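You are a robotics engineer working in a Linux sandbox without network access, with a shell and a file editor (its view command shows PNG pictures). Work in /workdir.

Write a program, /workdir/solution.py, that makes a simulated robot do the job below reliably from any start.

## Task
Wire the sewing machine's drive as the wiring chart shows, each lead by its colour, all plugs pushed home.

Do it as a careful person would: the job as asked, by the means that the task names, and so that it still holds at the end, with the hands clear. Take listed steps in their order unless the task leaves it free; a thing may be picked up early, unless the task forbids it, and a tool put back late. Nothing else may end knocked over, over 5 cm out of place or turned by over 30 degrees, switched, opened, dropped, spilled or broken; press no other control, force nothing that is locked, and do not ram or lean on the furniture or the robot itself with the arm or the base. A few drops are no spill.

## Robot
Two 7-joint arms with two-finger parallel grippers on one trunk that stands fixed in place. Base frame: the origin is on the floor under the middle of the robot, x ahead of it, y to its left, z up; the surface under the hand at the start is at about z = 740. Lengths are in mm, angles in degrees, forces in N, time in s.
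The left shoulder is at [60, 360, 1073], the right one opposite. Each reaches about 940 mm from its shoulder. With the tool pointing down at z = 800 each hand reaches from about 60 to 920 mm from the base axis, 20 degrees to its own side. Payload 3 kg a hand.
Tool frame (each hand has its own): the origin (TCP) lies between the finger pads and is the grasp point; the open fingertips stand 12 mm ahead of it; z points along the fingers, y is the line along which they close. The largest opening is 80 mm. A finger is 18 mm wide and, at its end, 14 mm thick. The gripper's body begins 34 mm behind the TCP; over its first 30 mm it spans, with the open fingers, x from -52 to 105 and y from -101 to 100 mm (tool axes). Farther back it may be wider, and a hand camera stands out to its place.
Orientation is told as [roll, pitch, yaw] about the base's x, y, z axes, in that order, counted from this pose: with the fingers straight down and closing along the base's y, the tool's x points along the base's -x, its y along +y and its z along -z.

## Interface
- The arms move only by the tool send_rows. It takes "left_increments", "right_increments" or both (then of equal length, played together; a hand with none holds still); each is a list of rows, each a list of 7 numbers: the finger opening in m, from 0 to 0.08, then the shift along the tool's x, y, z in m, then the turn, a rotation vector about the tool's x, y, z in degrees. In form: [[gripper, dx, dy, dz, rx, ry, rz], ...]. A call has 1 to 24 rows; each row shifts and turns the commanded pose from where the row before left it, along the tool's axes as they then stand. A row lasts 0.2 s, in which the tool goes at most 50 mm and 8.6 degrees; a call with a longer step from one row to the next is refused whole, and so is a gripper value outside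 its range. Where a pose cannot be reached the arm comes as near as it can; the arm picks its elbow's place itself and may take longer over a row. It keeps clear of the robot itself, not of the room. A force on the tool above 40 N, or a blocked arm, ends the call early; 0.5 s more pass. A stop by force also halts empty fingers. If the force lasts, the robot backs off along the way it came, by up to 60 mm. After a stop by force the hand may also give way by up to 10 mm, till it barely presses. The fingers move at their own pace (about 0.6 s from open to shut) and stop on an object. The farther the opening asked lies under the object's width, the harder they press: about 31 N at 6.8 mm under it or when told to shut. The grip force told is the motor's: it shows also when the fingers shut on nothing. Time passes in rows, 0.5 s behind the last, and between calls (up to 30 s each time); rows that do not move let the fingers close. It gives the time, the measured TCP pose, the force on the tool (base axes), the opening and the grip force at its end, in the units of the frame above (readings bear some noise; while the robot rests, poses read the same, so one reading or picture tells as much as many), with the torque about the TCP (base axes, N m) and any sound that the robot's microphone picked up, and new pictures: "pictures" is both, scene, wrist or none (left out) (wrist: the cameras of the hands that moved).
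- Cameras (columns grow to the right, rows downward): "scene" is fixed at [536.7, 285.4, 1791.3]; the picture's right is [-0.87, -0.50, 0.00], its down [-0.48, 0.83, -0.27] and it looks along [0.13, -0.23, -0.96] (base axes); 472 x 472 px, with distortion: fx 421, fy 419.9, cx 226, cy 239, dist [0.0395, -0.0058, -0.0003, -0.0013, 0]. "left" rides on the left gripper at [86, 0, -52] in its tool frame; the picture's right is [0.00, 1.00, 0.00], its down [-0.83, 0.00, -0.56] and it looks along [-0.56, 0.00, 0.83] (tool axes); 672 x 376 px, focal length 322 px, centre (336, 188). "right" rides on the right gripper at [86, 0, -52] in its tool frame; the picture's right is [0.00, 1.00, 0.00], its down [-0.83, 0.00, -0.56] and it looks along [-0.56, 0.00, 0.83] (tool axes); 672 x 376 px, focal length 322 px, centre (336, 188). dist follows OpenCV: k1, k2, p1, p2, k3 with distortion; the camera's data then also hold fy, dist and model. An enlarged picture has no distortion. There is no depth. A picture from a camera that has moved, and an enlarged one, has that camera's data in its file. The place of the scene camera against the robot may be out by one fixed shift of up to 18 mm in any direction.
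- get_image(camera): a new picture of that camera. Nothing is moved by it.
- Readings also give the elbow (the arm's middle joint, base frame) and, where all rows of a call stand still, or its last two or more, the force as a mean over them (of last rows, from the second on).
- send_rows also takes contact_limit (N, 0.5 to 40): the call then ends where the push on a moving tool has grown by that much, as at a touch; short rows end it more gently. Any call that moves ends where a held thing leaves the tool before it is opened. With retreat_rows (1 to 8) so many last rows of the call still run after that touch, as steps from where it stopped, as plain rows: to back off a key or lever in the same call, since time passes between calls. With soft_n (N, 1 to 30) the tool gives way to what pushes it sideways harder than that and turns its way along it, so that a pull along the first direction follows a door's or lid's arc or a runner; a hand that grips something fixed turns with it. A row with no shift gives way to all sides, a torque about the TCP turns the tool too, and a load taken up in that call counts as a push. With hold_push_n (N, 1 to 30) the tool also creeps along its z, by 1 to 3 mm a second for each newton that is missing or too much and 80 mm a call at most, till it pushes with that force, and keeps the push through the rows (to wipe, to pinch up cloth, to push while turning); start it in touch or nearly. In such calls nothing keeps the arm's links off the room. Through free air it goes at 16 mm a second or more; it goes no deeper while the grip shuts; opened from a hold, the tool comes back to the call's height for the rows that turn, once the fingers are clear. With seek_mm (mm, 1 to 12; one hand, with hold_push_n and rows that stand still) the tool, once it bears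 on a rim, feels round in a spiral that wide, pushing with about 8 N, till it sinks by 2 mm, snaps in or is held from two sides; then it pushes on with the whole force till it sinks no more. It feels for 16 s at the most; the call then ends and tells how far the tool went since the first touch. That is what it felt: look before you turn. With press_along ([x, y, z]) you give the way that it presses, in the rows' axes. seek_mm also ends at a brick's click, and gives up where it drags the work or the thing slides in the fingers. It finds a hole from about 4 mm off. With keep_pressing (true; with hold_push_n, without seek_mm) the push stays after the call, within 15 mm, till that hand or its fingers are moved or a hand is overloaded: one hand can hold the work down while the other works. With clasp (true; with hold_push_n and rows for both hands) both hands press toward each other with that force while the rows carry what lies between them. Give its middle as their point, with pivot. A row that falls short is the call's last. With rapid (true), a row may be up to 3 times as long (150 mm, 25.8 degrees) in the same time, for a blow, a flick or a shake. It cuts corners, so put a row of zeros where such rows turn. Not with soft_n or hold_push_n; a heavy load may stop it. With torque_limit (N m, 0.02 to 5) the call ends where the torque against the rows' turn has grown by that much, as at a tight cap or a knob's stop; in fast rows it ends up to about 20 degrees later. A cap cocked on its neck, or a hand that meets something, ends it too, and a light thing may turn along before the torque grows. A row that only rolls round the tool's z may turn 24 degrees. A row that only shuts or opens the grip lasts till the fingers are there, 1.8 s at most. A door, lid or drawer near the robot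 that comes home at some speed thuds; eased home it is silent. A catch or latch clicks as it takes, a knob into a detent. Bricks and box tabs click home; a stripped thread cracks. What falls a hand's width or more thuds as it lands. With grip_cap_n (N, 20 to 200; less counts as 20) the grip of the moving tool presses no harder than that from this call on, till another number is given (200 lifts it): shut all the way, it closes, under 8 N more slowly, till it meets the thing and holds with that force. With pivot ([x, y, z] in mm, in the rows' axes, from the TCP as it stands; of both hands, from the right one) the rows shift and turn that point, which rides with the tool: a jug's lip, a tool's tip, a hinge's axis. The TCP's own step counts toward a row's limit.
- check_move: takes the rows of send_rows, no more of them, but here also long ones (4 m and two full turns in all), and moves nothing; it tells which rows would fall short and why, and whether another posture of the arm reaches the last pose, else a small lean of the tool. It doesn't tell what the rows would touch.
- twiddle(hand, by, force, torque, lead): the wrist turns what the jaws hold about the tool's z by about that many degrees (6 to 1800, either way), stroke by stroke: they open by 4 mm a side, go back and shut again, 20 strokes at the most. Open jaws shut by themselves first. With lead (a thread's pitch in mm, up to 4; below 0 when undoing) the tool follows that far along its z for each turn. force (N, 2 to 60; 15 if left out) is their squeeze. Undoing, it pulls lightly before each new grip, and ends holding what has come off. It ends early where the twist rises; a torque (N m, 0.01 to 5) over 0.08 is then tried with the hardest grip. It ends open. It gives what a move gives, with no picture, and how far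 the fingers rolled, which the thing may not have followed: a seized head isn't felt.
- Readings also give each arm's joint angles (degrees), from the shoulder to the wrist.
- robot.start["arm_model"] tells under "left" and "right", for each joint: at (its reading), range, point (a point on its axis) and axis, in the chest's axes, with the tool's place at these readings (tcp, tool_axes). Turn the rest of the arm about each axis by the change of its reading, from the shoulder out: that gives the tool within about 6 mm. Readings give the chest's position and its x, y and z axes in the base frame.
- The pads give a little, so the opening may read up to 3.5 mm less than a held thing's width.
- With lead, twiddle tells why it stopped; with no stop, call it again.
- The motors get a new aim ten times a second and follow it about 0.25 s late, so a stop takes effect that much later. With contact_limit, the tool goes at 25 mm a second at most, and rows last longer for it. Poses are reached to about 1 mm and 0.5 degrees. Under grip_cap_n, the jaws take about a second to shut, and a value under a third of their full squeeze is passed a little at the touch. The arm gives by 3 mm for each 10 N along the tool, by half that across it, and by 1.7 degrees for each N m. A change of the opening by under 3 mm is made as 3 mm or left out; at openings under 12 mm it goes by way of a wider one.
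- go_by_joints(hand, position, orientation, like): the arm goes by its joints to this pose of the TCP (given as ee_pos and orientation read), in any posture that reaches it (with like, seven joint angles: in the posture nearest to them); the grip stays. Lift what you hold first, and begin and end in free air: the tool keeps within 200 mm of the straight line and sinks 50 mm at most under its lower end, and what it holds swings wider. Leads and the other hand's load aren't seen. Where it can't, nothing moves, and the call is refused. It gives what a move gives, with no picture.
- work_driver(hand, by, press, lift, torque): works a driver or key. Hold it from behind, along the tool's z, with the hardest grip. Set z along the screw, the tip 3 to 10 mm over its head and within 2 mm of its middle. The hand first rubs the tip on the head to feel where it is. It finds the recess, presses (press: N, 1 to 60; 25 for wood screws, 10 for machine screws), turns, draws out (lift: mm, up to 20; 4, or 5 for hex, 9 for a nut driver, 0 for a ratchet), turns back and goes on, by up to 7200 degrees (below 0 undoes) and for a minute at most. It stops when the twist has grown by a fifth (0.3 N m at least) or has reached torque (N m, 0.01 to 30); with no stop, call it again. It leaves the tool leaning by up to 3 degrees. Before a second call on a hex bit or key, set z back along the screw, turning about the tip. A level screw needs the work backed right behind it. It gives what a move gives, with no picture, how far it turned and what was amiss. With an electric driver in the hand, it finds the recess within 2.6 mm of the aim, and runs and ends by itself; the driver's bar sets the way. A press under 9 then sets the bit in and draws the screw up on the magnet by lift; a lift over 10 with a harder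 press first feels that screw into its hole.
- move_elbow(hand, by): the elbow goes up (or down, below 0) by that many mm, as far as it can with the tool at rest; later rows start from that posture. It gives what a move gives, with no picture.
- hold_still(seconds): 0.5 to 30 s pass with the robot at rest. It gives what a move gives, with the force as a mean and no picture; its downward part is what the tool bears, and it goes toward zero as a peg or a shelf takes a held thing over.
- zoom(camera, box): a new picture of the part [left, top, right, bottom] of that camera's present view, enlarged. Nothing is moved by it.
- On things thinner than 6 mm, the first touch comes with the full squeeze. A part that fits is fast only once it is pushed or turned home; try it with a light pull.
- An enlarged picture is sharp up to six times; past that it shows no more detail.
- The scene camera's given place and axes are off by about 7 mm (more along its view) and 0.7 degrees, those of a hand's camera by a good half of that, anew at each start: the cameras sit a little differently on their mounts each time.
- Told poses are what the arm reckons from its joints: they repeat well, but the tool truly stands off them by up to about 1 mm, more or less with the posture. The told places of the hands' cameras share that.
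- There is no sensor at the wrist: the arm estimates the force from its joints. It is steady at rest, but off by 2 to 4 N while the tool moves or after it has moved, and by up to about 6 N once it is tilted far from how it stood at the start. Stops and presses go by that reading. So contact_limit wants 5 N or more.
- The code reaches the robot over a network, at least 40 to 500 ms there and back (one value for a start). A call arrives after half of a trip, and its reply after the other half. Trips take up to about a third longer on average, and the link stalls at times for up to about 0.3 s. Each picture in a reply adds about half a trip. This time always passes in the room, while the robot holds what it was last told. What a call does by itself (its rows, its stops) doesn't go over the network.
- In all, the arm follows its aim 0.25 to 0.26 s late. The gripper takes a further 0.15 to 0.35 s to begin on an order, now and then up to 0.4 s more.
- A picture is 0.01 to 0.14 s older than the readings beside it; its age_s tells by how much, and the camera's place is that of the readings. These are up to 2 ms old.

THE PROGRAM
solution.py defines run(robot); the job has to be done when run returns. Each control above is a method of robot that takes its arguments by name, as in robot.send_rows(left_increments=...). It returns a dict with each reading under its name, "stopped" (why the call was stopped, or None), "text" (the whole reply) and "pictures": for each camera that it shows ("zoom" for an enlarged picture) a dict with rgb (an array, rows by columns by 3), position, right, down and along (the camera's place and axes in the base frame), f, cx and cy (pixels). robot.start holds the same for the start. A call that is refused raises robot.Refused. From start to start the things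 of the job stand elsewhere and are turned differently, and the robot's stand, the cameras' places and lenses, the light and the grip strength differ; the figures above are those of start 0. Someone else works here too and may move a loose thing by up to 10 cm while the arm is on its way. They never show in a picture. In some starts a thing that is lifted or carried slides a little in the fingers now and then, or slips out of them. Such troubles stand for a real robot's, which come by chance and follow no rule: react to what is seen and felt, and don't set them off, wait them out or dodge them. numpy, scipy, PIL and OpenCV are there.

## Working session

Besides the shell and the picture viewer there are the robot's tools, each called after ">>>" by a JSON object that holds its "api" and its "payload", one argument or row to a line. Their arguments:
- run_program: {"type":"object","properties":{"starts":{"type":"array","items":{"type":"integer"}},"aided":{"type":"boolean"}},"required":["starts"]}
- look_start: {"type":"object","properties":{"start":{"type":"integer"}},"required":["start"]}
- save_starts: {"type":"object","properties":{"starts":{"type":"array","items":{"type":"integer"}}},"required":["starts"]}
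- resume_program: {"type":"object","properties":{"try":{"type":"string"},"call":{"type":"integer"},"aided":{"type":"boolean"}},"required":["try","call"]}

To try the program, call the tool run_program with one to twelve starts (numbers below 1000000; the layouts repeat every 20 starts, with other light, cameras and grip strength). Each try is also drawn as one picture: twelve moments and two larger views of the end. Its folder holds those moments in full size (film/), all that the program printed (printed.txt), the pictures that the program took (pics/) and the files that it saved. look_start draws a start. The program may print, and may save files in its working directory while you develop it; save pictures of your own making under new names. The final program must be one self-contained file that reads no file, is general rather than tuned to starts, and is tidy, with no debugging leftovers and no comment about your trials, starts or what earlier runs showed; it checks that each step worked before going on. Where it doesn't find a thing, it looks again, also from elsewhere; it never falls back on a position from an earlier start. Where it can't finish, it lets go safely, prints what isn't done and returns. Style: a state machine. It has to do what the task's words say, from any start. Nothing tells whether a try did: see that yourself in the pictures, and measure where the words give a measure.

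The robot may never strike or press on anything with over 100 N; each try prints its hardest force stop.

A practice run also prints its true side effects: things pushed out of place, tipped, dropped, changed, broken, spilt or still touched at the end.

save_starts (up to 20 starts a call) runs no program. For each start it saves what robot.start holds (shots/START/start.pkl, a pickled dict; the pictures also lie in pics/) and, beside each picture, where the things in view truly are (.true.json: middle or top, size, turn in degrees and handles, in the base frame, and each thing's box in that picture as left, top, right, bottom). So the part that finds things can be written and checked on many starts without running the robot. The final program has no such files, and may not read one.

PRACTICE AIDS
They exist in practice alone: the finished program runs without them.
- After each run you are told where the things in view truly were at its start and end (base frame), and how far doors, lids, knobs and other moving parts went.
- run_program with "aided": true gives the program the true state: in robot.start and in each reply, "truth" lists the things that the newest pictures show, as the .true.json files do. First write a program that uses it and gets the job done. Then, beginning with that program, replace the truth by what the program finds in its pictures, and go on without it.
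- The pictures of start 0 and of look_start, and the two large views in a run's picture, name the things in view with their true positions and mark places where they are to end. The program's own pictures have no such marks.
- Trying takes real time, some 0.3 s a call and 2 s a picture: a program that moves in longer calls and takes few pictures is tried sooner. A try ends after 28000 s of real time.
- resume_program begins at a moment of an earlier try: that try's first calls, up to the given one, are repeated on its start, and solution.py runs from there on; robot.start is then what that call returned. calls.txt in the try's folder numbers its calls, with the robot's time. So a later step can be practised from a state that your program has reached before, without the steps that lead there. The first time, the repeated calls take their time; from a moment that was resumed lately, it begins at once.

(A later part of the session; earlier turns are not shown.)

View /workdir/v/m.png

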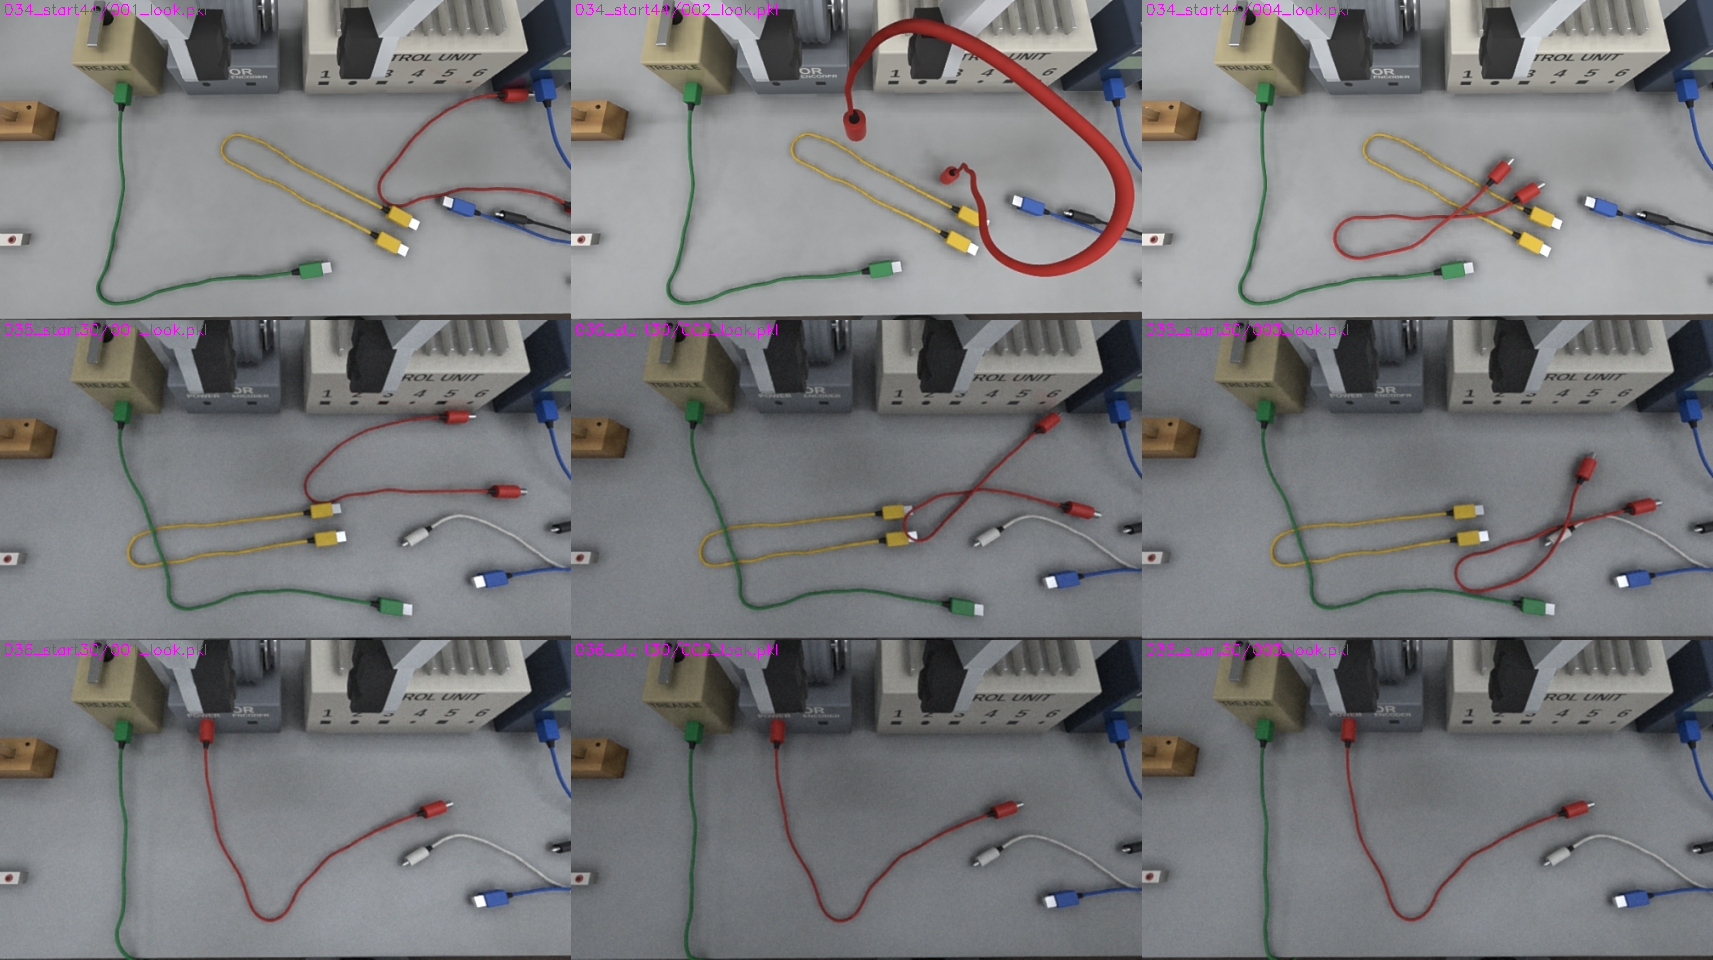

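```bash
cd /workdir && ls && wc -l src/*.py && cat b.sh && cat src/p0*.py src/p1*.py
```

```text
__pycache__
b.sh
dev
pics
runs
shots
solution.py
src
start0
v
   58 src/p0_head.py
   69 src/p1_arm.py
  243 src/p2_hand.py
  132 src/p3_sockets.py
  207 src/p4_plugs.py
  230 src/p5_plan.py
  562 src/p6_job.py
 1501 total
#!/bin/bash
cd /workdir
if [ "$1" = final ]; then cat src/p[0-9]*.py > solution.py; else cat src/p[0-9]*.py dev/dbg.py > solution.py; for x in "$@"; do echo "$x" >> solution.py; done; fi
python -m py_compile solution.py && wc -l solution.py
"""Wires the sewing machine's drive: every lead from the control unit to the unit that the chart names.

Lengths are in mm, angles in degrees and forces in N, in the base frame unless told otherwise.
"""
import itertools
import math
from collections import Counter
from contextlib import suppress
from dataclasses import dataclass, replace

import cv2
import numpy as np
from scipy.ndimage import percentile_filter
from scipy.optimize import least_squares
from scipy.spatial.transform import Rotation as Rot

# The wiring chart: each lead's colour, its kind of plug, and its sockets on the control unit and on the other unit.
CHART = {
    'yellow': ('flat', '1', 'encoder'),
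    'red': ('thick', '2', 'power'),
    'green': ('flat', '3', 'treadle'),
    'black': ('thin', '4', 'lifter'),
    'blue': ('flat', '5', 'panel'),
    'white': ('thin', '6', 'lamp'),
}
SOCKET_KINDS = {name: kind for kind, *names in CHART.values() for name in names}
# The other units' sockets from the control unit outward, to its left (1) and to its right (-1).
UNIT_SOCKETS = {1: ('encoder', 'power', 'treadle'), -1: ('panel', 'lifter', 'lamp')}

TABLE = 740.0
TABLE_BOX = (np.array([-1e4, -1e4, 0]), np.array([1e4, 1e4, TABLE]))
SOCKET_HEIGHT = 34.0
X, Y, Z = np.eye(3)
FINGERS_DOWN = np.diag([-1.0, 1.0, -1.0])
CAMERA_IN_TOOL = np.array([86.0, 0.0, -52.0])


class Trouble(Exception):
    """A step could not be done."""


def tool_axes(yaw, lean):
    """The tool's axes with the fingers leaning from straight down toward the direction yaw."""
    return Rot.from_euler('yz', [-lean, yaw], degrees=True).as_matrix() @ FINGERS_DOWN


def heading(yaw):
    return np.array([math.cos(math.radians(yaw)), math.sin(math.radians(yaw)), 0.0])


def wrap(angle):
    return (angle + 180) % 360 - 180


def grid(*ranges):
    return np.array(list(itertools.product(*ranges)), float)


def turn(axis, angle):
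    """Rotation matrices about one axis, for an array of angles in radians."""
    return Rot.from_rotvec(np.multiply.outer(np.atleast_1d(angle), axis)).as_matrix()


def angle_about(axis, a, b):
    """The turn about the axis that brings a round to b."""
    return np.arctan2(np.cross(a, b) @ axis, np.sum(a * b, -1) - (a @ axis) * (b @ axis))


def two_turns(w1, w2, a, b, sign):
    """Angles (t1, t2) with turn(w1, t1) @ turn(w2, t2) @ a = b, for axes at right angles."""
    c1, c2 = b @ w1, a @ w2
    with np.errstate(invalid='ignore'):
        c3 = sign * np.sqrt(np.sum(a * a, -1) - c1 ** 2 - c2 ** 2)
    mid = c1[:, None] * w1 + c2[:, None] * w2 + c3[:, None] * np.cross(w1, w2)
    return angle_about(w1, mid, b), angle_about(w2, a, mid)


class Arm:
    """Kinematics of one arm, from the model that the robot tells."""

    def __init__(self, start, hand):
        model, chest = start['arm_model'][hand], np.array(start['chest position'])
        self.at, self.range = np.array(model['at']), np.array(model['range'])
        self.point, self.tcp = np.array(model['point']) + chest, np.array(model['tcp']) + chest
        self.axis = np.array(model['axis'])
        self.axis /= np.linalg.norm(self.axis, axis=1)[:, None]
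        self.tool = Rot.from_matrix(np.array(model['tool_axes']).T).as_matrix()

    def forward(self, q):
        """For postures q (n, 7): the TCPs, the tool axes and a point on every joint."""
        q = np.radians(np.atleast_2d(q) - self.at)
        R, t, joints = np.tile(np.eye(3), (len(q), 1, 1)), np.zeros((len(q), 3)), []
        for point, axis, angle in zip(self.point, self.axis, q.T):
            joints.append(R @ point + t)
            R = R @ turn(axis, angle)
            t = joints[-1] - R @ point
        return R @ self.tcp + t, R @ self.tool, np.stack(joints, 1)

    def postures(self, p, R):
        """A dense sample of the postures within the joint ranges that reach the pose."""
        w, shoulder, elbow, wrist = self.axis, self.point[0], self.point[3], self.point[4]
        t7 = np.radians(np.arange(*self.range[6], 2.0) - self.at[6])
        R7 = R @ self.tool.T
        R6 = R7 @ turn(w[6], -t7)
        reach = p + R7 @ (self.point[6] - self.tcp) + R6 @ (wrist - self.point[6]) - shoulder
        upper, fore = (v - w[3] * (v @ w[3]) for v in (shoulder - elbow, wrist - elbow))
        cos = (upper @ upper + fore @ fore - np.sum(reach ** 2, 1)) / (2 * np.linalg.norm(upper) * np.linalg.norm(fore))
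        ok = np.abs(cos) < 1
        t7, R6, reach = t7[ok], R6[ok], reach[ok]
        if not ok.any():
            return np.zeros((0, 7))
        bend = angle_about(w[3], fore, upper)
        t4 = bend - np.sign(bend) * np.arccos(cos[ok])
        back = turn(w[3], -t4) @ (shoulder - elbow) + elbow - wrist
        found = []
        for wrist_side in (1, -1):
            t5, t6 = np.nan_to_num(two_turns(w[4], w[5], -np.einsum('nji,nj->ni', R6, reach), back, wrist_side), nan=9.0)
            R3 = R6 @ (turn(w[3], t4) @ turn(w[4], t5) @ turn(w[5], t6)).transpose(0, 2, 1)
            for shoulder_side in (1, -1):
                t1, t2 = np.nan_to_num(two_turns(w[0], w[1], np.tile(w[2], (len(R3), 1)), R3 @ w[2], shoulder_side))
                t3 = angle_about(w[2], w[1], (turn(w[0], t1) @ turn(w[1], t2)).transpose(0, 2, 1) @ R3 @ w[1])
                found.append(np.degrees([t1, t2, t3, t4, t5, t6, t7]).T[t5 != 9.0] + self.at)
        middle = self.range.mean(1)
        q = (np.vstack(found) - middle + 180) % 360 - 180 + middle
        return q[np.all((q > self.range[:, 0]) & (q < self.range[:, 1]), 1)]
```

```bash
cd /workdir && cat src/p2*.py
```

```text
@dataclass
class View:
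    """A picture with its camera; the columns of axes are the picture's right, down and along."""
    rgb: np.ndarray
    place: np.ndarray
    axes: np.ndarray
    focal: float
    centre: np.ndarray

    def project(self, points):
        local = (points - self.place) @ self.axes
        return self.centre + self.focal * local[..., :2] / np.maximum(local[..., 2:], 1.0)

    def sample(self, image, points):
        """The image's values at a two-dimensional array of points; nan outside the picture."""
        return sample(image, self.project(points))

    def remounted(self, mount):
        """The same picture with its camera shifted and turned in its own axes."""
        return replace(self, place=self.place + self.axes @ mount[:3],
                       axes=self.axes @ Rot.from_rotvec(mount[3:], degrees=True).as_matrix())


def sample(image, pixels):
    return cv2.remap(image, pixels.astype(np.float32), None, cv2.INTER_LINEAR, borderValue=(np.nan,) * 4)


def hand_outline(opening):
    """Points on the hand's fingers, body, rear box and camera, in the tool's axes."""
    finger = np.vstack([grid([-9, 9], opening / 2 + np.array([0, 0.5, 1]) * thickness, [z])
                        for z, thickness in ((12, 15), (0, 17), (-12, 21), (-24, 26))])
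    return np.vstack([
        finger, finger * [1, -1, 1],
        grid([-13, 0, 13], np.linspace(-101, 101, 13), [-34]),
        grid([-22, 22], np.linspace(-101, 101, 13), [-46]),
        grid([-32, 32], np.linspace(-101, 101, 5), [-100]),
        grid([-52], [-17, 17], [-45, -88]),
        grid([91], [-22, -11, 0, 11, 22], [-47]),
        grid([108], [-22, -11, 0, 11, 22], [-70])])


def clearance(points, boxes):
    """How far points stand outside the nearest of some boxes, each given by two corners."""
    return np.min([np.maximum(low - points, points - high).max(-1) for low, high in boxes], 0)


# The force that bends the arm back by a millimetre as it pushes toward the units.
STIFFNESS = 3.3


class Hand:
    """One arm with its gripper and its camera."""

    def __init__(self, robot, name):
        self.robot, self.name = robot, name
        self.side = 1 if name == 'left' else -1
        self.arm = Arm(robot.start, name)
        self.opening = 80.0
        self.mount = np.zeros(6)
        self.bench = None
        self.heard = set()
        self.read(robot.start)
        self.rest = self.force

    def read(self, reply, aim=None):
        """Takes the readings of a reply and tells whether the hand got to its aim, from which further rows count."""
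        self.tcp = np.array(reply[self.name + '_ee_pos'])
        self.axes = Rot.from_euler('xyz', reply[self.name + '_orientation'], degrees=True).as_matrix() @ FINGERS_DOWN
        self.joints = np.array(reply[self.name + '_joint angles'])
        self.width, self.force = reply[self.name + '_grip_width'], np.array(reply[self.name + '_ft_force'])
        self.stopped = reply['stopped'] or ''
        self.heard |= set(reply['text'].partition('heard:')[2].partition('\n')[0].replace(',', ' ').split())
        miss = np.inf if aim is None or self.stopped else np.linalg.norm(aim[0] - self.tcp)
        self.aim = aim if miss < 14 else (self.tcp, self.axes)
        return miss < 2.5

    def rows(self, point, axes, step):
        """The arguments for a straight move from the present aim."""
        start, first = self.aim
        spin = Rot.from_matrix(first.T @ axes).as_rotvec(degrees=True)
        count = min(24, math.ceil(max(np.linalg.norm(point - start) / step, np.linalg.norm(spin) / 6, 1)))
        on_the_way = first @ Rot.from_rotvec(np.outer(np.arange(count) / count, spin), degrees=True).as_matrix()
        rows = [[self.opening / 1000, *((point - start) @ now / count / 1000), *(spin / count)] for now in on_the_way]
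        return {self.name + '_increments': np.array(rows).tolist()}

    def line(self, point, axes=None, step=30.0, **options):
        """Goes straight to a pose near by, and tells whether it got there."""
        axes = self.aim[1] if axes is None else axes
        return self.read(self.robot.send_rows(**self.rows(point, axes, step), **options), (point, axes))

    def shift(self, by, **options):
        return self.line(self.aim[0] + by, **options)

    def grip(self, opening):
        self.opening = opening
        self.shift(np.zeros(3))

    def shut(self, width):
        """Shuts the fingers slowly down to the width of what they should meet, and then with all their force."""
        self.opening = 0
        for _ in range(4):
            rows = [[opening / 1000, 0, 0, 0, 0, 0, 0] for opening in [*np.arange(self.width - 4, width - 4, -4.0).tolist(), 0]]
            self.read(self.robot.send_rows(**{self.name + '_increments': rows}), self.aim)
            if 'left the tool' not in self.stopped:
                break
        if self.stopped:
            raise Trouble(f'the {self.name} fingers were stopped as they shut')

    def feel(self, point, axes=None):
        """Goes slowly to a pose where nothing should be in the way, and no cord should hold the hand back."""
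        axes = self.aim[1] if axes is None else axes
        if 'fall short' in self.robot.check_move(**self.rows(point, axes, 20))['text']:
            self.shift(max(0, TABLE + 60 - self.tcp[2]) * Z, step=5, contact_limit=10)
            self.travel(np.maximum(point, [-np.inf, -np.inf, TABLE + 60]), axes, slack=35)
        for step, limit in (20, 10), (3, 7):
            if self.line(point, axes, step, contact_limit=limit):
                return
            self.aim = self.tcp, self.axes
        raise Trouble(f'the {self.name} hand is held up at {np.round(self.tcp)}')

    def push(self, force, speed):
        """Goes toward the units until the push has grown by a force, and eases off there."""
        self.line(np.r_[self.aim[0][0] + 24 * speed, self.tcp[1:]], step=speed, contact_limit=force)

    def press(self, force, farthest):
        """Presses toward the units, giving way sideways, and wiggling once the force is reached.

        A plug snaps a little short of its seat, so after a snap the push goes on till it is harder than any before it.
        """
        wiggles, hardest = [Z, -Z, -Z, Z, Y, -Y, -Y, Y], 12
        for _ in range(26):
            load, snapped = self.force - self.rest, 'snap' in self.heard
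            if snapped:
                force, farthest = min(force, hardest + 8), min(farthest, self.tcp[0] + 4)
            else:
                hardest = max(hardest, -load[0])
            ahead = np.clip((force + load[0]) / STIFFNESS, -1, 2.5)
            if self.tcp[0] > farthest or not wiggles or (snapped and ahead <= 0.6):
                break
            self.shift(ahead * X + (np.clip(load / 6, -1, 1) * (Y + Z) if ahead > 0.6 else 1.2 * wiggles.pop(0)))
            if self.stopped:
                return
        self.shift(min(0, (self.force - self.rest)[0] + 5) / STIFFNESS * X)

    def seek(self, force):
        """Feels round for a hole in the units' faces and presses into it."""
        still = {self.name + '_increments': [[self.opening / 1000, 0, 0, 0, 0, 0, 0]] * 6}
        self.read(self.robot.send_rows(**still, hold_push_n=force, press_along=(X @ self.aim[1]).tolist(), seek_mm=4))
        if not self.stopped:
            self.push(2, speed=0.4)

    def look(self):
        shot = self.robot.get_image(camera=self.name)['pictures'][self.name]
        axes = Rot.from_matrix(np.array([shot['right'], shot['down'], shot['along']]).T).as_matrix()
        view = View(shot['rgb'], np.array(shot['position']), axes, shot['f'], np.array([shot['cx'], shot['cy']]))
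        return view.remounted(self.mount)

    def strain(self, q):
        """How awkward postures are: near joint limits, with the elbow low or inward, or twisted."""
        margin = np.minimum(q - self.arm.range[:, 0], self.arm.range[:, 1] - q)
        elbow = self.arm.forward(q)[2][:, 3]
        return (np.sum(3 * np.exp(-margin / 4), 1) + (np.maximum(0, 1250 - elbow[:, 2]) / 120) ** 2
                + (np.maximum(0, 170 - self.side * elbow[:, 1]) / 80) ** 2
                + np.abs(q[:, 4]) / 120 + 5 * (np.abs(q[:, 2]) > 115))

    def ease(self, point, axes):
        """The strain of the best posture for a pose."""
        options = self.arm.postures(point, axes)
        return self.strain(options).min() if len(options) else np.inf

    def route(self, first, last, slack, arch=0.0, depth=2):
        """Postures that lead on to the last one with the TCP within slack of a straight or arched way."""
        share = np.linspace(0, 1, 13)[:, None]
        tcp, axes, _ = self.arm.forward(first + share * (last - first))
        straight = tcp[0] + share * (tcp[-1] - tcp[0])
        if depth and (arch or np.linalg.norm(tcp - straight, axis=1).max() > slack):
            options = self.arm.postures(straight[6] + arch * (Z - X / 2), axes[6])
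            if len(options):
                via = options[np.argmin(self.strain(options) + np.linalg.norm(options - (first + last) / 2, axis=1) / 15)]
                return self.route(first, via, slack, 0, depth - 1) + self.route(via, last, slack, 0, depth - 1)
        return [last]

    def is_clear(self, way, reach):
        """Whether the hand and the wrist stay clear on a way, and the TCP and the camera within reach of straight lines."""
        q = np.vstack([np.linspace(a, b, 20) for a, b in zip(way, way[1:])])
        tcp, axes, joints = self.arm.forward(q)
        outline = tcp[:, None] + hand_outline(self.opening) @ axes.transpose(0, 2, 1)
        obstacles = self.bench.obstacles() if self.bench else [TABLE_BOX]
        room = np.minimum(clearance(outline, obstacles).min(1), clearance(joints[:, 3:], obstacles[:4]).min(1) - 70)
        ends = np.stack([tcp, tcp + axes @ CAMERA_IN_TOOL], 1)
        stray = np.linalg.norm(ends[:, None] - np.linspace(ends[0], ends[-1], 30), axis=3).min(1).max()
        low_enough = tcp[:, 2].min() > min(tcp[0, 2], tcp[-1, 2], TABLE + 100) - 12
        return room.min() > min(20, room[0] - 3, room[-1] - 3) and stray < reach and low_enough

    def ways(self, point, axes, slack, onward):
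        """Clear ways to a pose, as lists of postures, the best first."""
        goals = self.arm.postures(point, axes)
        later = self.arm.postures(onward, axes) if onward is not None else []
        if not len(goals):
            return
        cost = self.strain(goals) + np.linalg.norm(goals - self.joints, axis=1) / 200
        if len(later):
            cost += np.min(self.strain(later) + np.linalg.norm(goals[:, None] - later, axis=2) / 15, 1)
        distinct = []
        for index in np.argsort(cost):
            if all(np.linalg.norm(goals[index] - goals[other]) > 40 for other in distinct):
                distinct.append(index)
        for index, arch in sorted(itertools.product(distinct[:12], (0, 40, 100)), key=lambda c: cost[c[0]] + c[1] / 80):
            way = self.route(self.joints, goals[index], slack, arch)
            if self.is_clear([self.joints] + way, 2 * slack + 1.2 * arch):
                yield way

    def hop(self, point, axes, posture):
        angles = Rot.from_matrix(axes @ FINGERS_DOWN).as_euler('xyz', degrees=True)
        reply = self.robot.go_by_joints(hand=self.name, position=point.tolist(), orientation=angles.tolist(),
                                        like=posture.tolist())
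        return self.read(reply, (point, axes))

    def travel(self, point, axes, slack=70.0, onward=None):
        """Goes through free air to a pose, in a posture that leaves room to move on from there, or to a given point."""
        for attempt in range(4):
            way = next(itertools.islice(self.ways(point, axes, slack, onward), attempt, None), None)
            if way is None:
                break
            tcps, frames, _ = self.arm.forward(np.array(way))
            tcps[-1], frames[-1] = point, axes
            try:
                if all(self.hop(*stage) for stage in zip(tcps, frames, way)):
                    return
            except self.robot.Refused:
                continue
            if self.stopped:
                break
        raise Trouble(f'the {self.name} hand has no free way to {np.round(point)}')

    def aim_camera(self, place, yaw, lean):
        axes = tool_axes(yaw, lean)
        self.travel(place - axes @ CAMERA_IN_TOOL, axes)

    def park(self):
        self.travel(np.array([350.0, 480.0 * self.side, TABLE + 340]), FINGERS_DOWN)
```

```bash
cd /workdir && cat src/p3*.py src/p4*.py
```

```text
def beside(image, outlines, gap, count=1):
    """The image's values just inside and just outside a batch of outlines that run clockwise in the picture."""
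    along = np.diff(outlines, axis=1)[:, :, None]
    inward = along[..., ::-1] * [-1, 1] / (np.linalg.norm(along, axis=-1, keepdims=True) + 1e-9)
    on = outlines[:, :-1, None] + along * ((np.arange(count) + 0.5) / count)[:, None]
    return [sample(image, (on + side * gap * inward).reshape(len(outlines), -1, 2)) for side in (1, -1)]


def climb(score, start, steps, rounds=5):
    """The parameters near start with the highest score, by ever finer grids; score takes a batch."""
    best, steps = np.array(start, float), np.array(steps, float)
    around = grid(*[range(-2, 3)] * len(best))
    for _ in range(rounds):
        scores = score(best + around * steps)
        best = best + around[np.argmax(scores)] * steps
        steps *= 0.5
    return best, scores.max()


def log_picture(view, blur=0.7):
    return np.log(cv2.GaussianBlur(view.rgb.astype(np.float32), (0, 0), blur) + 12)


# The outline of a dark finger pad at the full opening, in the axes of a camera that sits as it should.
PAD = np.array([[51, 55.1, 97.4], [51, 40.0, 87.0], [51, 38.8, 84.9], [51, 30.4, 98.7], [40, 30.3, 97.9],
                [40, 33.6, 100.3], [40, 34.6, 98.9], [40, 37.0, 102.9], [40, 41.3, 104.7], [40, 45.8, 101.8]])


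def camera_shift(view):
    """How far the camera sits off its told place, in its own axes, from where it sees the open fingers."""
    grey = log_picture(view).mean(2)

    def score(shifts, gap):
        pads = [view.place + (pad - shifts[:, None]) @ view.axes.T for pad in (PAD * [-1, 1, 1], PAD[::-1])]
        sides = [beside(grey, view.project(pad), gap, 5) for pad in pads]
        return np.mean([np.clip(np.nan_to_num(outer - inner), -0.2, 0.8) for inner, outer in sides], (0, 2))

    shifts = grid(np.arange(-10, 10.1, 1), np.arange(-10, 10.1, 1), np.arange(-16, 16.1, 2))
    return climb(lambda batch: score(batch, 1.0), shifts[np.argmax(score(shifts, 3.0))], [0.5, 0.5, 1.0])


def ring(width, height, square):
    """A closed outline across the x axis: a rectangle or an ellipse."""
    angles = np.radians(np.arange(0, 361, 45))
    across = np.stack([np.cos(angles), np.sin(angles)], 1)
    across = np.round(across) if square else across * 1.05
    return np.column_stack([np.zeros(len(angles)), across * [width / 2, height / 2]])


HOLES = {'flat': ring(13, 9.5, True), 'thick': ring(10.6, 10.6, False), 'thin': ring(6.6, 6.6, False)}
CONTROL_PITCH = 39.0


def hole_score(view, grey, kind, centres):
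    """How much darker it is inside a socket's outline than on its rim or outside, all the way round."""
    outlines = view.project(centres[:, None] + HOLES[kind])
    inner, outer = beside(grey, outlines, 1.6, 2)
    rim = beside(grey, outlines, 0.0, 2)[0]
    contrast = np.clip(np.nan_to_num(np.maximum(rim, outer) - inner), -0.5, 1.2)
    return contrast.mean(1) - contrast.std(1)


def find_control_unit(view):
    """The middle of the control unit's six sockets, and how well they match."""
    grey, steps = log_picture(view).mean(2), 30
    ys = np.arange(-450, 450, CONTROL_PITCH / steps)
    best = (None, -np.inf)
    for x in np.arange(view.place[0] + 120, view.place[0] + 560, 2.0):
        line = np.column_stack([np.full(len(ys), x), ys, np.full(len(ys), TABLE + SOCKET_HEIGHT)])
        scores = {kind: hole_score(view, grey, kind, line) for kind in HOLES}
        match = np.mean([np.roll(scores[SOCKET_KINDS[str(index + 1)]], index * steps) for index in range(6)], 0)
        if match.max() > best[1]:
            best = (line[np.argmax(match)] - 2.5 * CONTROL_PITCH * Y, match.max())
    return best


def sight_holes(view, face):
    """The sockets that a picture shows on the plane of the units' faces: (y, kind, pixel) for each."""
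    grey, kinds = log_picture(view).mean(2), list(HOLES)
    reach = 0.93 * np.linalg.norm([face - view.place[0], view.place[2] - TABLE - SOCKET_HEIGHT])
    centres = grid([face], view.place[1] + np.arange(-reach, reach, 0.7),
                   TABLE + SOCKET_HEIGHT + np.arange(-6, 6.1, 0.75))
    scores = np.array([hole_score(view, grey, kind, centres) for kind in kinds])
    found = []
    while scores.max() > 0.18:
        index, place = np.unravel_index(np.argmax(scores), scores.shape)
        kind, near = kinds[index], centres[place]
        off, _ = climb(lambda batch: hole_score(view, grey, kind, near + batch @ [Y, Z]), [0, 0], [0.3, 0.3], 3)
        if abs(near[1] - view.place[1]) < reach - 8:
            found.append((near[1] + off[0], kind, view.project(near + off @ [Y, Z])))
        scores[:, np.abs(centres[:, 1] - near[1]) < 20] = 0
    return found


def name_sockets(sightings, middle, side):
    """Rough y of the sockets by name: the control unit's by number, the others by their order and shape."""
    ys = {str(number): middle[1] + (3.5 - number) * CONTROL_PITCH for number in range(1, 7)}
    reached = 3 * CONTROL_PITCH
    for name in UNIT_SOCKETS[side]:
        beyond = [side * (y - middle[1]) for y, kind, _ in sightings if kind == SOCKET_KINDS[name]]
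        beyond = [distance for distance in beyond if reached + 30 < distance < reached + 135]
        if not beyond:
            raise Trouble(f'the socket {name} is not seen')
        reached = np.median([distance for distance in beyond if distance < min(beyond) + 15])
        ys[name] = middle[1] + side * reached
    return ys


def locate_sockets(wide, close, shift, middle, side):
    """The sockets' places by name and the camera's mount, fitted together to a wide and some close pictures."""
    mount = np.r_[shift, 0, 0, 0]
    views = [wide] + close
    sightings = [sight_holes(view.remounted(mount), middle[0]) for view in views]
    ys = name_sockets(sum(sightings[1:], []), middle, side)
    seen = [(view, index, pixel) for view, holes in zip(views, sightings) for y, _, pixel in holes
            for index, rough in enumerate(ys.values()) if abs(y - rough) < 12]
    pads = PAD.mean(0) * [0, 1, 1]
    start = np.r_[mount, middle[0], middle[2], list(ys.values())]

    def misfit(x):
        errors = [(x[:3] + Rot.from_rotvec(x[3:6], degrees=True).apply(pads - shift) - pads) * 2, x[3:6], (x - start)[8:] / 100]
        for view, index, pixel in seen:
            socket, true = np.array([x[6], x[8 + index], x[7]]), view.remounted(x[:6])
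            errors.append((true.project(socket) - pixel) * ((socket - true.place) @ true.axes[:, 2]) / true.focal)
        return np.concatenate(errors)

    fit = least_squares(misfit, start, loss='soft_l1', f_scale=0.4)
    if len(seen) < 12 or np.percentile(np.abs(fit.fun), 90) > 1.0:
        raise Trouble('the pictures of the sockets disagree')
    return {name: np.array([fit.x[6], y, fit.x[7]]) for name, y in zip(ys, fit.x[8:])}, fit.x[:6]


# A plug's own axes: the origin in the middle of its body, x toward its metal tip, z up.
BODY_SIZES = {'flat': (17.0, 14.0), 'thick': (18.0, 18.0), 'thin': (13.0, 13.0)}
TIP_LENGTHS = {'flat': 12.0, 'thick': 12.0, 'thin': 9.0}
BODY_END = 14.0
SLEEVE_END = -25.0
CORD_HEIGHT = TABLE + 6
CORD_LENGTH = 490.0
HUES = {'red': (1.0, -0.5, -0.5), 'yellow': (0.7, 0.4, -1.0), 'green': (-0.7, 0.8, -0.1), 'blue': (-0.8, -0.15, 1.0)}


@dataclass
class Plug:
    """A plug as it lies on the table, or as it stands out of a socket.

    One with no match stands in, at the last that is seen of a cord, for a plug that is the length unseen farther on.
    """
    colour: str
    x: float
    y: float
    yaw: float
    match: float = 0.0
    seated: bool = False
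    unseen: float = 0.0

    @property
    def kind(self):
        return CHART[self.colour][0]

    @property
    def width(self):
        return BODY_SIZES[self.kind][0]

    @property
    def pose(self):
        return np.array([self.x, self.y, self.yaw])

    @property
    def middle(self):
        return np.array([self.x, self.y, TABLE + (SOCKET_HEIGHT if self.seated else BODY_SIZES[self.kind][1] / 2)])

    def body(self, inset=0.0):
        """Points round both ends of the body, in the plug's axes."""
        width, height = BODY_SIZES[self.kind]
        end = ring(width - 2 * inset, height - 2 * inset, self.kind == 'flat')
        return np.vstack([end + (BODY_END - inset) * X, end - (BODY_END - inset) * X])

    def placed(self, points, poses=None):
        """Points of the plug's axes in the base frame, for its own pose or for a batch of (x, y, yaw)."""
        if poses is None:
            return self.placed(points, self.pose[None])[0]
        origins = np.column_stack([poses[:, :2], np.full(len(poses), self.middle[2])])
        return origins[:, None] + points @ turn(Z, np.radians(poses[:, 2])).transpose(0, 2, 1)

    def distance(self, points):
        """How far points lie outside the plug, seen from above."""
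        offset = points[..., :2] - self.middle[:2]
        along, aside = offset @ heading(self.yaw)[:2], np.abs(offset @ heading(self.yaw + 90)[:2])
        half = self.width / 2 - (0 if self.kind == 'flat' else 0.7)
        parts = (-BODY_END, BODY_END, half), (0, BODY_END + TIP_LENGTHS[self.kind], half - 3), (SLEEVE_END, 0, 3.5)
        gaps = [np.maximum(np.maximum(back - along, along - front), aside - side) for back, front, side in parts]
        return np.min(gaps, 0).astype(np.float32)

    def contour(self, view):
        """The points of the body that make its outline in a picture, clockwise and closed."""
        points = self.body()
        hull = cv2.convexHull(view.project(self.placed(points)).astype(np.float32), returnPoints=False)[:, 0]
        return points[np.r_[hull, hull[0]]]


def ramp(value, low, high):
    return np.clip((value - low) / (high - low), 0, 1)


def table_grid(low, high, step, height):
    xs, ys = np.meshgrid(np.arange(low[0], high[0], step), np.arange(low[1], high[1], step), indexing='ij')
    return np.dstack([xs, ys, np.full_like(xs, height)])


def colour_maps(view, area):
    """For each lead's colour, how much every pixel has of it, judged against the bare table round it."""
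    picture = log_picture(view, 0.6)
    bare = view.sample(picture, table_grid(*area, 3.0, TABLE)).reshape(-1, 3)
    picture -= np.nanmedian(bare, 0)
    light = picture.mean(2)
    tint = picture - light[..., None]
    strength = np.linalg.norm(tint, axis=2)
    maps = {'all': picture}
    for colour, hue in HUES.items():
        hue = np.array(hue, np.float32) - np.mean(hue, dtype=np.float32)
        agreement = tint @ hue / np.linalg.norm(hue) / (strength + 1e-6)
        maps[colour] = ramp(agreement, 0.80, 0.90) * ramp(strength, 0.12, 0.36)
    grey = 1 - ramp(strength, 0.14, 0.28)
    small = cv2.resize(light, None, fx=0.2, fy=0.2, interpolation=cv2.INTER_AREA)
    around = np.maximum(cv2.resize(percentile_filter(small, 72, 21), light.shape[::-1]), -0.25)
    maps['black'] = grey * ramp(around - light, 0.35, 0.70)
    maps['white'] = grey * ramp(light - around, 0.02, 0.18)
    return maps


def along_contour(view, image, plug, poses, gap):
    """An image's values inside and outside a plug's outline for a batch of poses, and each sample's share of it."""
    outlines = view.project(plug.placed(plug.contour(view), poses))
    shares = np.repeat(np.linalg.norm(np.diff(outlines[0], axis=0), axis=1), 4)
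    return *beside(image, outlines, gap, 4), shares / shares.sum()


def plug_score(view, maps, plug, poses):
    """How well poses of a plug fit a picture: a body of its colour, and a black sleeve and a cord behind it."""
    def at(name, points):
        return np.nan_to_num(view.sample(maps[name], plug.placed(np.array(points, float), poses))).mean(1)

    own, half = plug.colour, plug.width / 2
    scale = view.focal / np.linalg.norm(plug.middle - view.place)
    inner, outer, shares = along_contour(view, maps[own], plug, poses, 2.0 * scale)
    if own == 'white':
        inner = np.fmax(inner, along_contour(view, maps[own], plug, poses, 4.5 * scale)[0])
    edge = np.nan_to_num(inner - outer) @ shares
    filled = at(own, grid([-8, -4, 0, 5, 10], [-half / 2, 0, half / 2], [3]))
    sleeve = at('black', [[-21, 0, 0], [-22.5, 0, 0], [-19, 0, 1]])
    cord = np.max([at(own, [[-29, aside, -2], [-32, aside * 1.3, -2]]) for aside in (-2, 0, 2)], 0)
    cord -= at(own, grid([-28, -31], [-8, 8], [0]))
    tip = 1 - at(own if own != 'white' else 'black', grid([21, 24, 27], [0], [1]))
    return edge * (0.15 + 0.35 * filled + 0.25 * sleeve + 0.15 * cord + 0.1 * tip)


def edge_score(view, picture, plug, poses):
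    """How sharply the picture changes across a plug's outline."""
    inner, outer, shares = along_contour(view, picture, plug, poses, 0.9)
    return np.tanh(np.linalg.norm(np.nan_to_num(inner - outer), axis=-1) / 0.5) @ shares


def fit_plug(view, maps, plug, steps=(1.5, 1.5, 5.0)):
    """The pose near a guess at which a plug fits best, first by its colours, then by its edges too."""
    pose = plug.pose
    for sharp in (0, 1):
        pose, _ = climb(lambda poses: plug_score(view, maps, plug, poses) + sharp * edge_score(view, maps['all'], plug, poses),
                        pose, np.array(steps) / (1 + 2 * sharp), 3)
        plug = Plug(plug.colour, pose[0], pose[1], wrap(pose[2]))
    return replace(plug, match=plug_score(view, maps, plug, pose[None])[0])


def find_plugs(view, maps, area, colour):
    """The plugs of one colour that lie on an area of the table, the clearest first."""
    points = table_grid(*area, 1.0, TABLE + 8)
    disc = cv2.getStructuringElement(cv2.MORPH_ELLIPSE, (13, 13)).astype(np.float32)
    solid = cv2.filter2D(np.nan_to_num(view.sample(maps[colour], points)), -1, disc / disc.sum())
    solid += cv2.GaussianBlur(solid, (0, 0), 6) - 1.5 * cv2.blur(solid, (71, 71))
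    found = []
    for _ in range(8):
        row, column = np.unravel_index(np.argmax(solid), solid.shape)
        if solid[row, column] < 0.5:
            break
        cv2.circle(solid, (column, row), 14, 0, -1)
        x, y, _ = points[row, column]
        tries = []
        for yaw in range(-180, 180, 20):
            poses = grid(x + np.arange(-6, 7, 2), y + np.arange(-6, 7, 2), [yaw - 5, yaw + 5])
            scores = plug_score(view, maps, Plug(colour, x, y, yaw), poses)
            tries.append(Plug(colour, *poses[np.argmax(scores)], scores.max()))
        found.append(fit_plug(view, maps, max(tries, key=lambda plug: plug.match)))
    plugs = []
    for plug in sorted(found, key=lambda plug: -plug.match):
        if plug.match > 0.25 and all(np.linalg.norm(plug.middle - other.middle) > 13 for other in plugs):
            plugs.append(plug)
    return plugs


def moved(poses, ahead, aside=0.0):
    """Poses (x, y, yaw) shifted along and across their own headings."""
    x, y, yaw = poses.T
    cos, sin = np.cos(np.radians(yaw)), np.sin(np.radians(yaw))
    return np.column_stack([x + ahead * cos - aside * sin, y + ahead * sin + aside * cos, yaw])


def trace_cord(view, colour_map, area, plug, steps):
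    """Poses along a plug's cord as far as it is seen on the table, 8 mm apart from its sleeve on, each heading toward the plug."""
    ray = plug.placed(SLEEVE_END * X[None])[0] - view.place
    poses = [np.r_[(view.place + ray * (CORD_HEIGHT - view.place[2]) / ray[2])[:2], plug.yaw]]
    bends = np.arange(-40, 41, 5)
    while len(poses) < steps:
        tries = poses[-1] + np.outer(bends, Z)
        behind = np.stack([moved(tries, -back) for back in range(2, 17)], 1) * [1, 1, 0] + CORD_HEIGHT * Z
        seen = np.nan_to_num(view.sample(colour_map, behind)) * np.all(behind[..., :2] > area[0], 2)
        scores = seen.mean(1) - np.abs(bends) / 300
        if scores.max() < 0.2:
            break
        poses.append(moved(tries[[np.argmax(scores)]], -8.0)[0])
    return np.array(poses)


def plug_at_end(view, maps, colour, cord):
    """The plug at the end of a traced cord, or a stand-in for it if none is seen there."""
    for plug in find_plugs(view, maps, cord[-1, :2] + [[-70], [70]], colour):
        if np.linalg.norm(cord[-8:, :2] - plug.placed(SLEEVE_END * X[None])[:, :2], axis=1).min() < 20:
            return plug
    return Plug(colour, *moved(cord[-1:] + 180 * Z, -SLEEVE_END)[0], unseen=max(0, CORD_LENGTH - 8 * len(cord)))


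def fit_seated(view, maps, colour, socket):
    """The plug that best fits a picture as standing straight out of a socket, home or not."""
    plug = Plug(colour, socket[0] - BODY_END, socket[1], 0.0, seated=True)
    poses = plug.pose + grid(np.arange(-12, 4.1, 0.5), np.arange(-2, 2.1), [-6, 0, 6])
    matches = plug_score(view, maps, plug, poses)
    best = np.argmax(matches + edge_score(view, maps['all'], plug, poses))
    return Plug(colour, *poses[best], matches[best], True)
```

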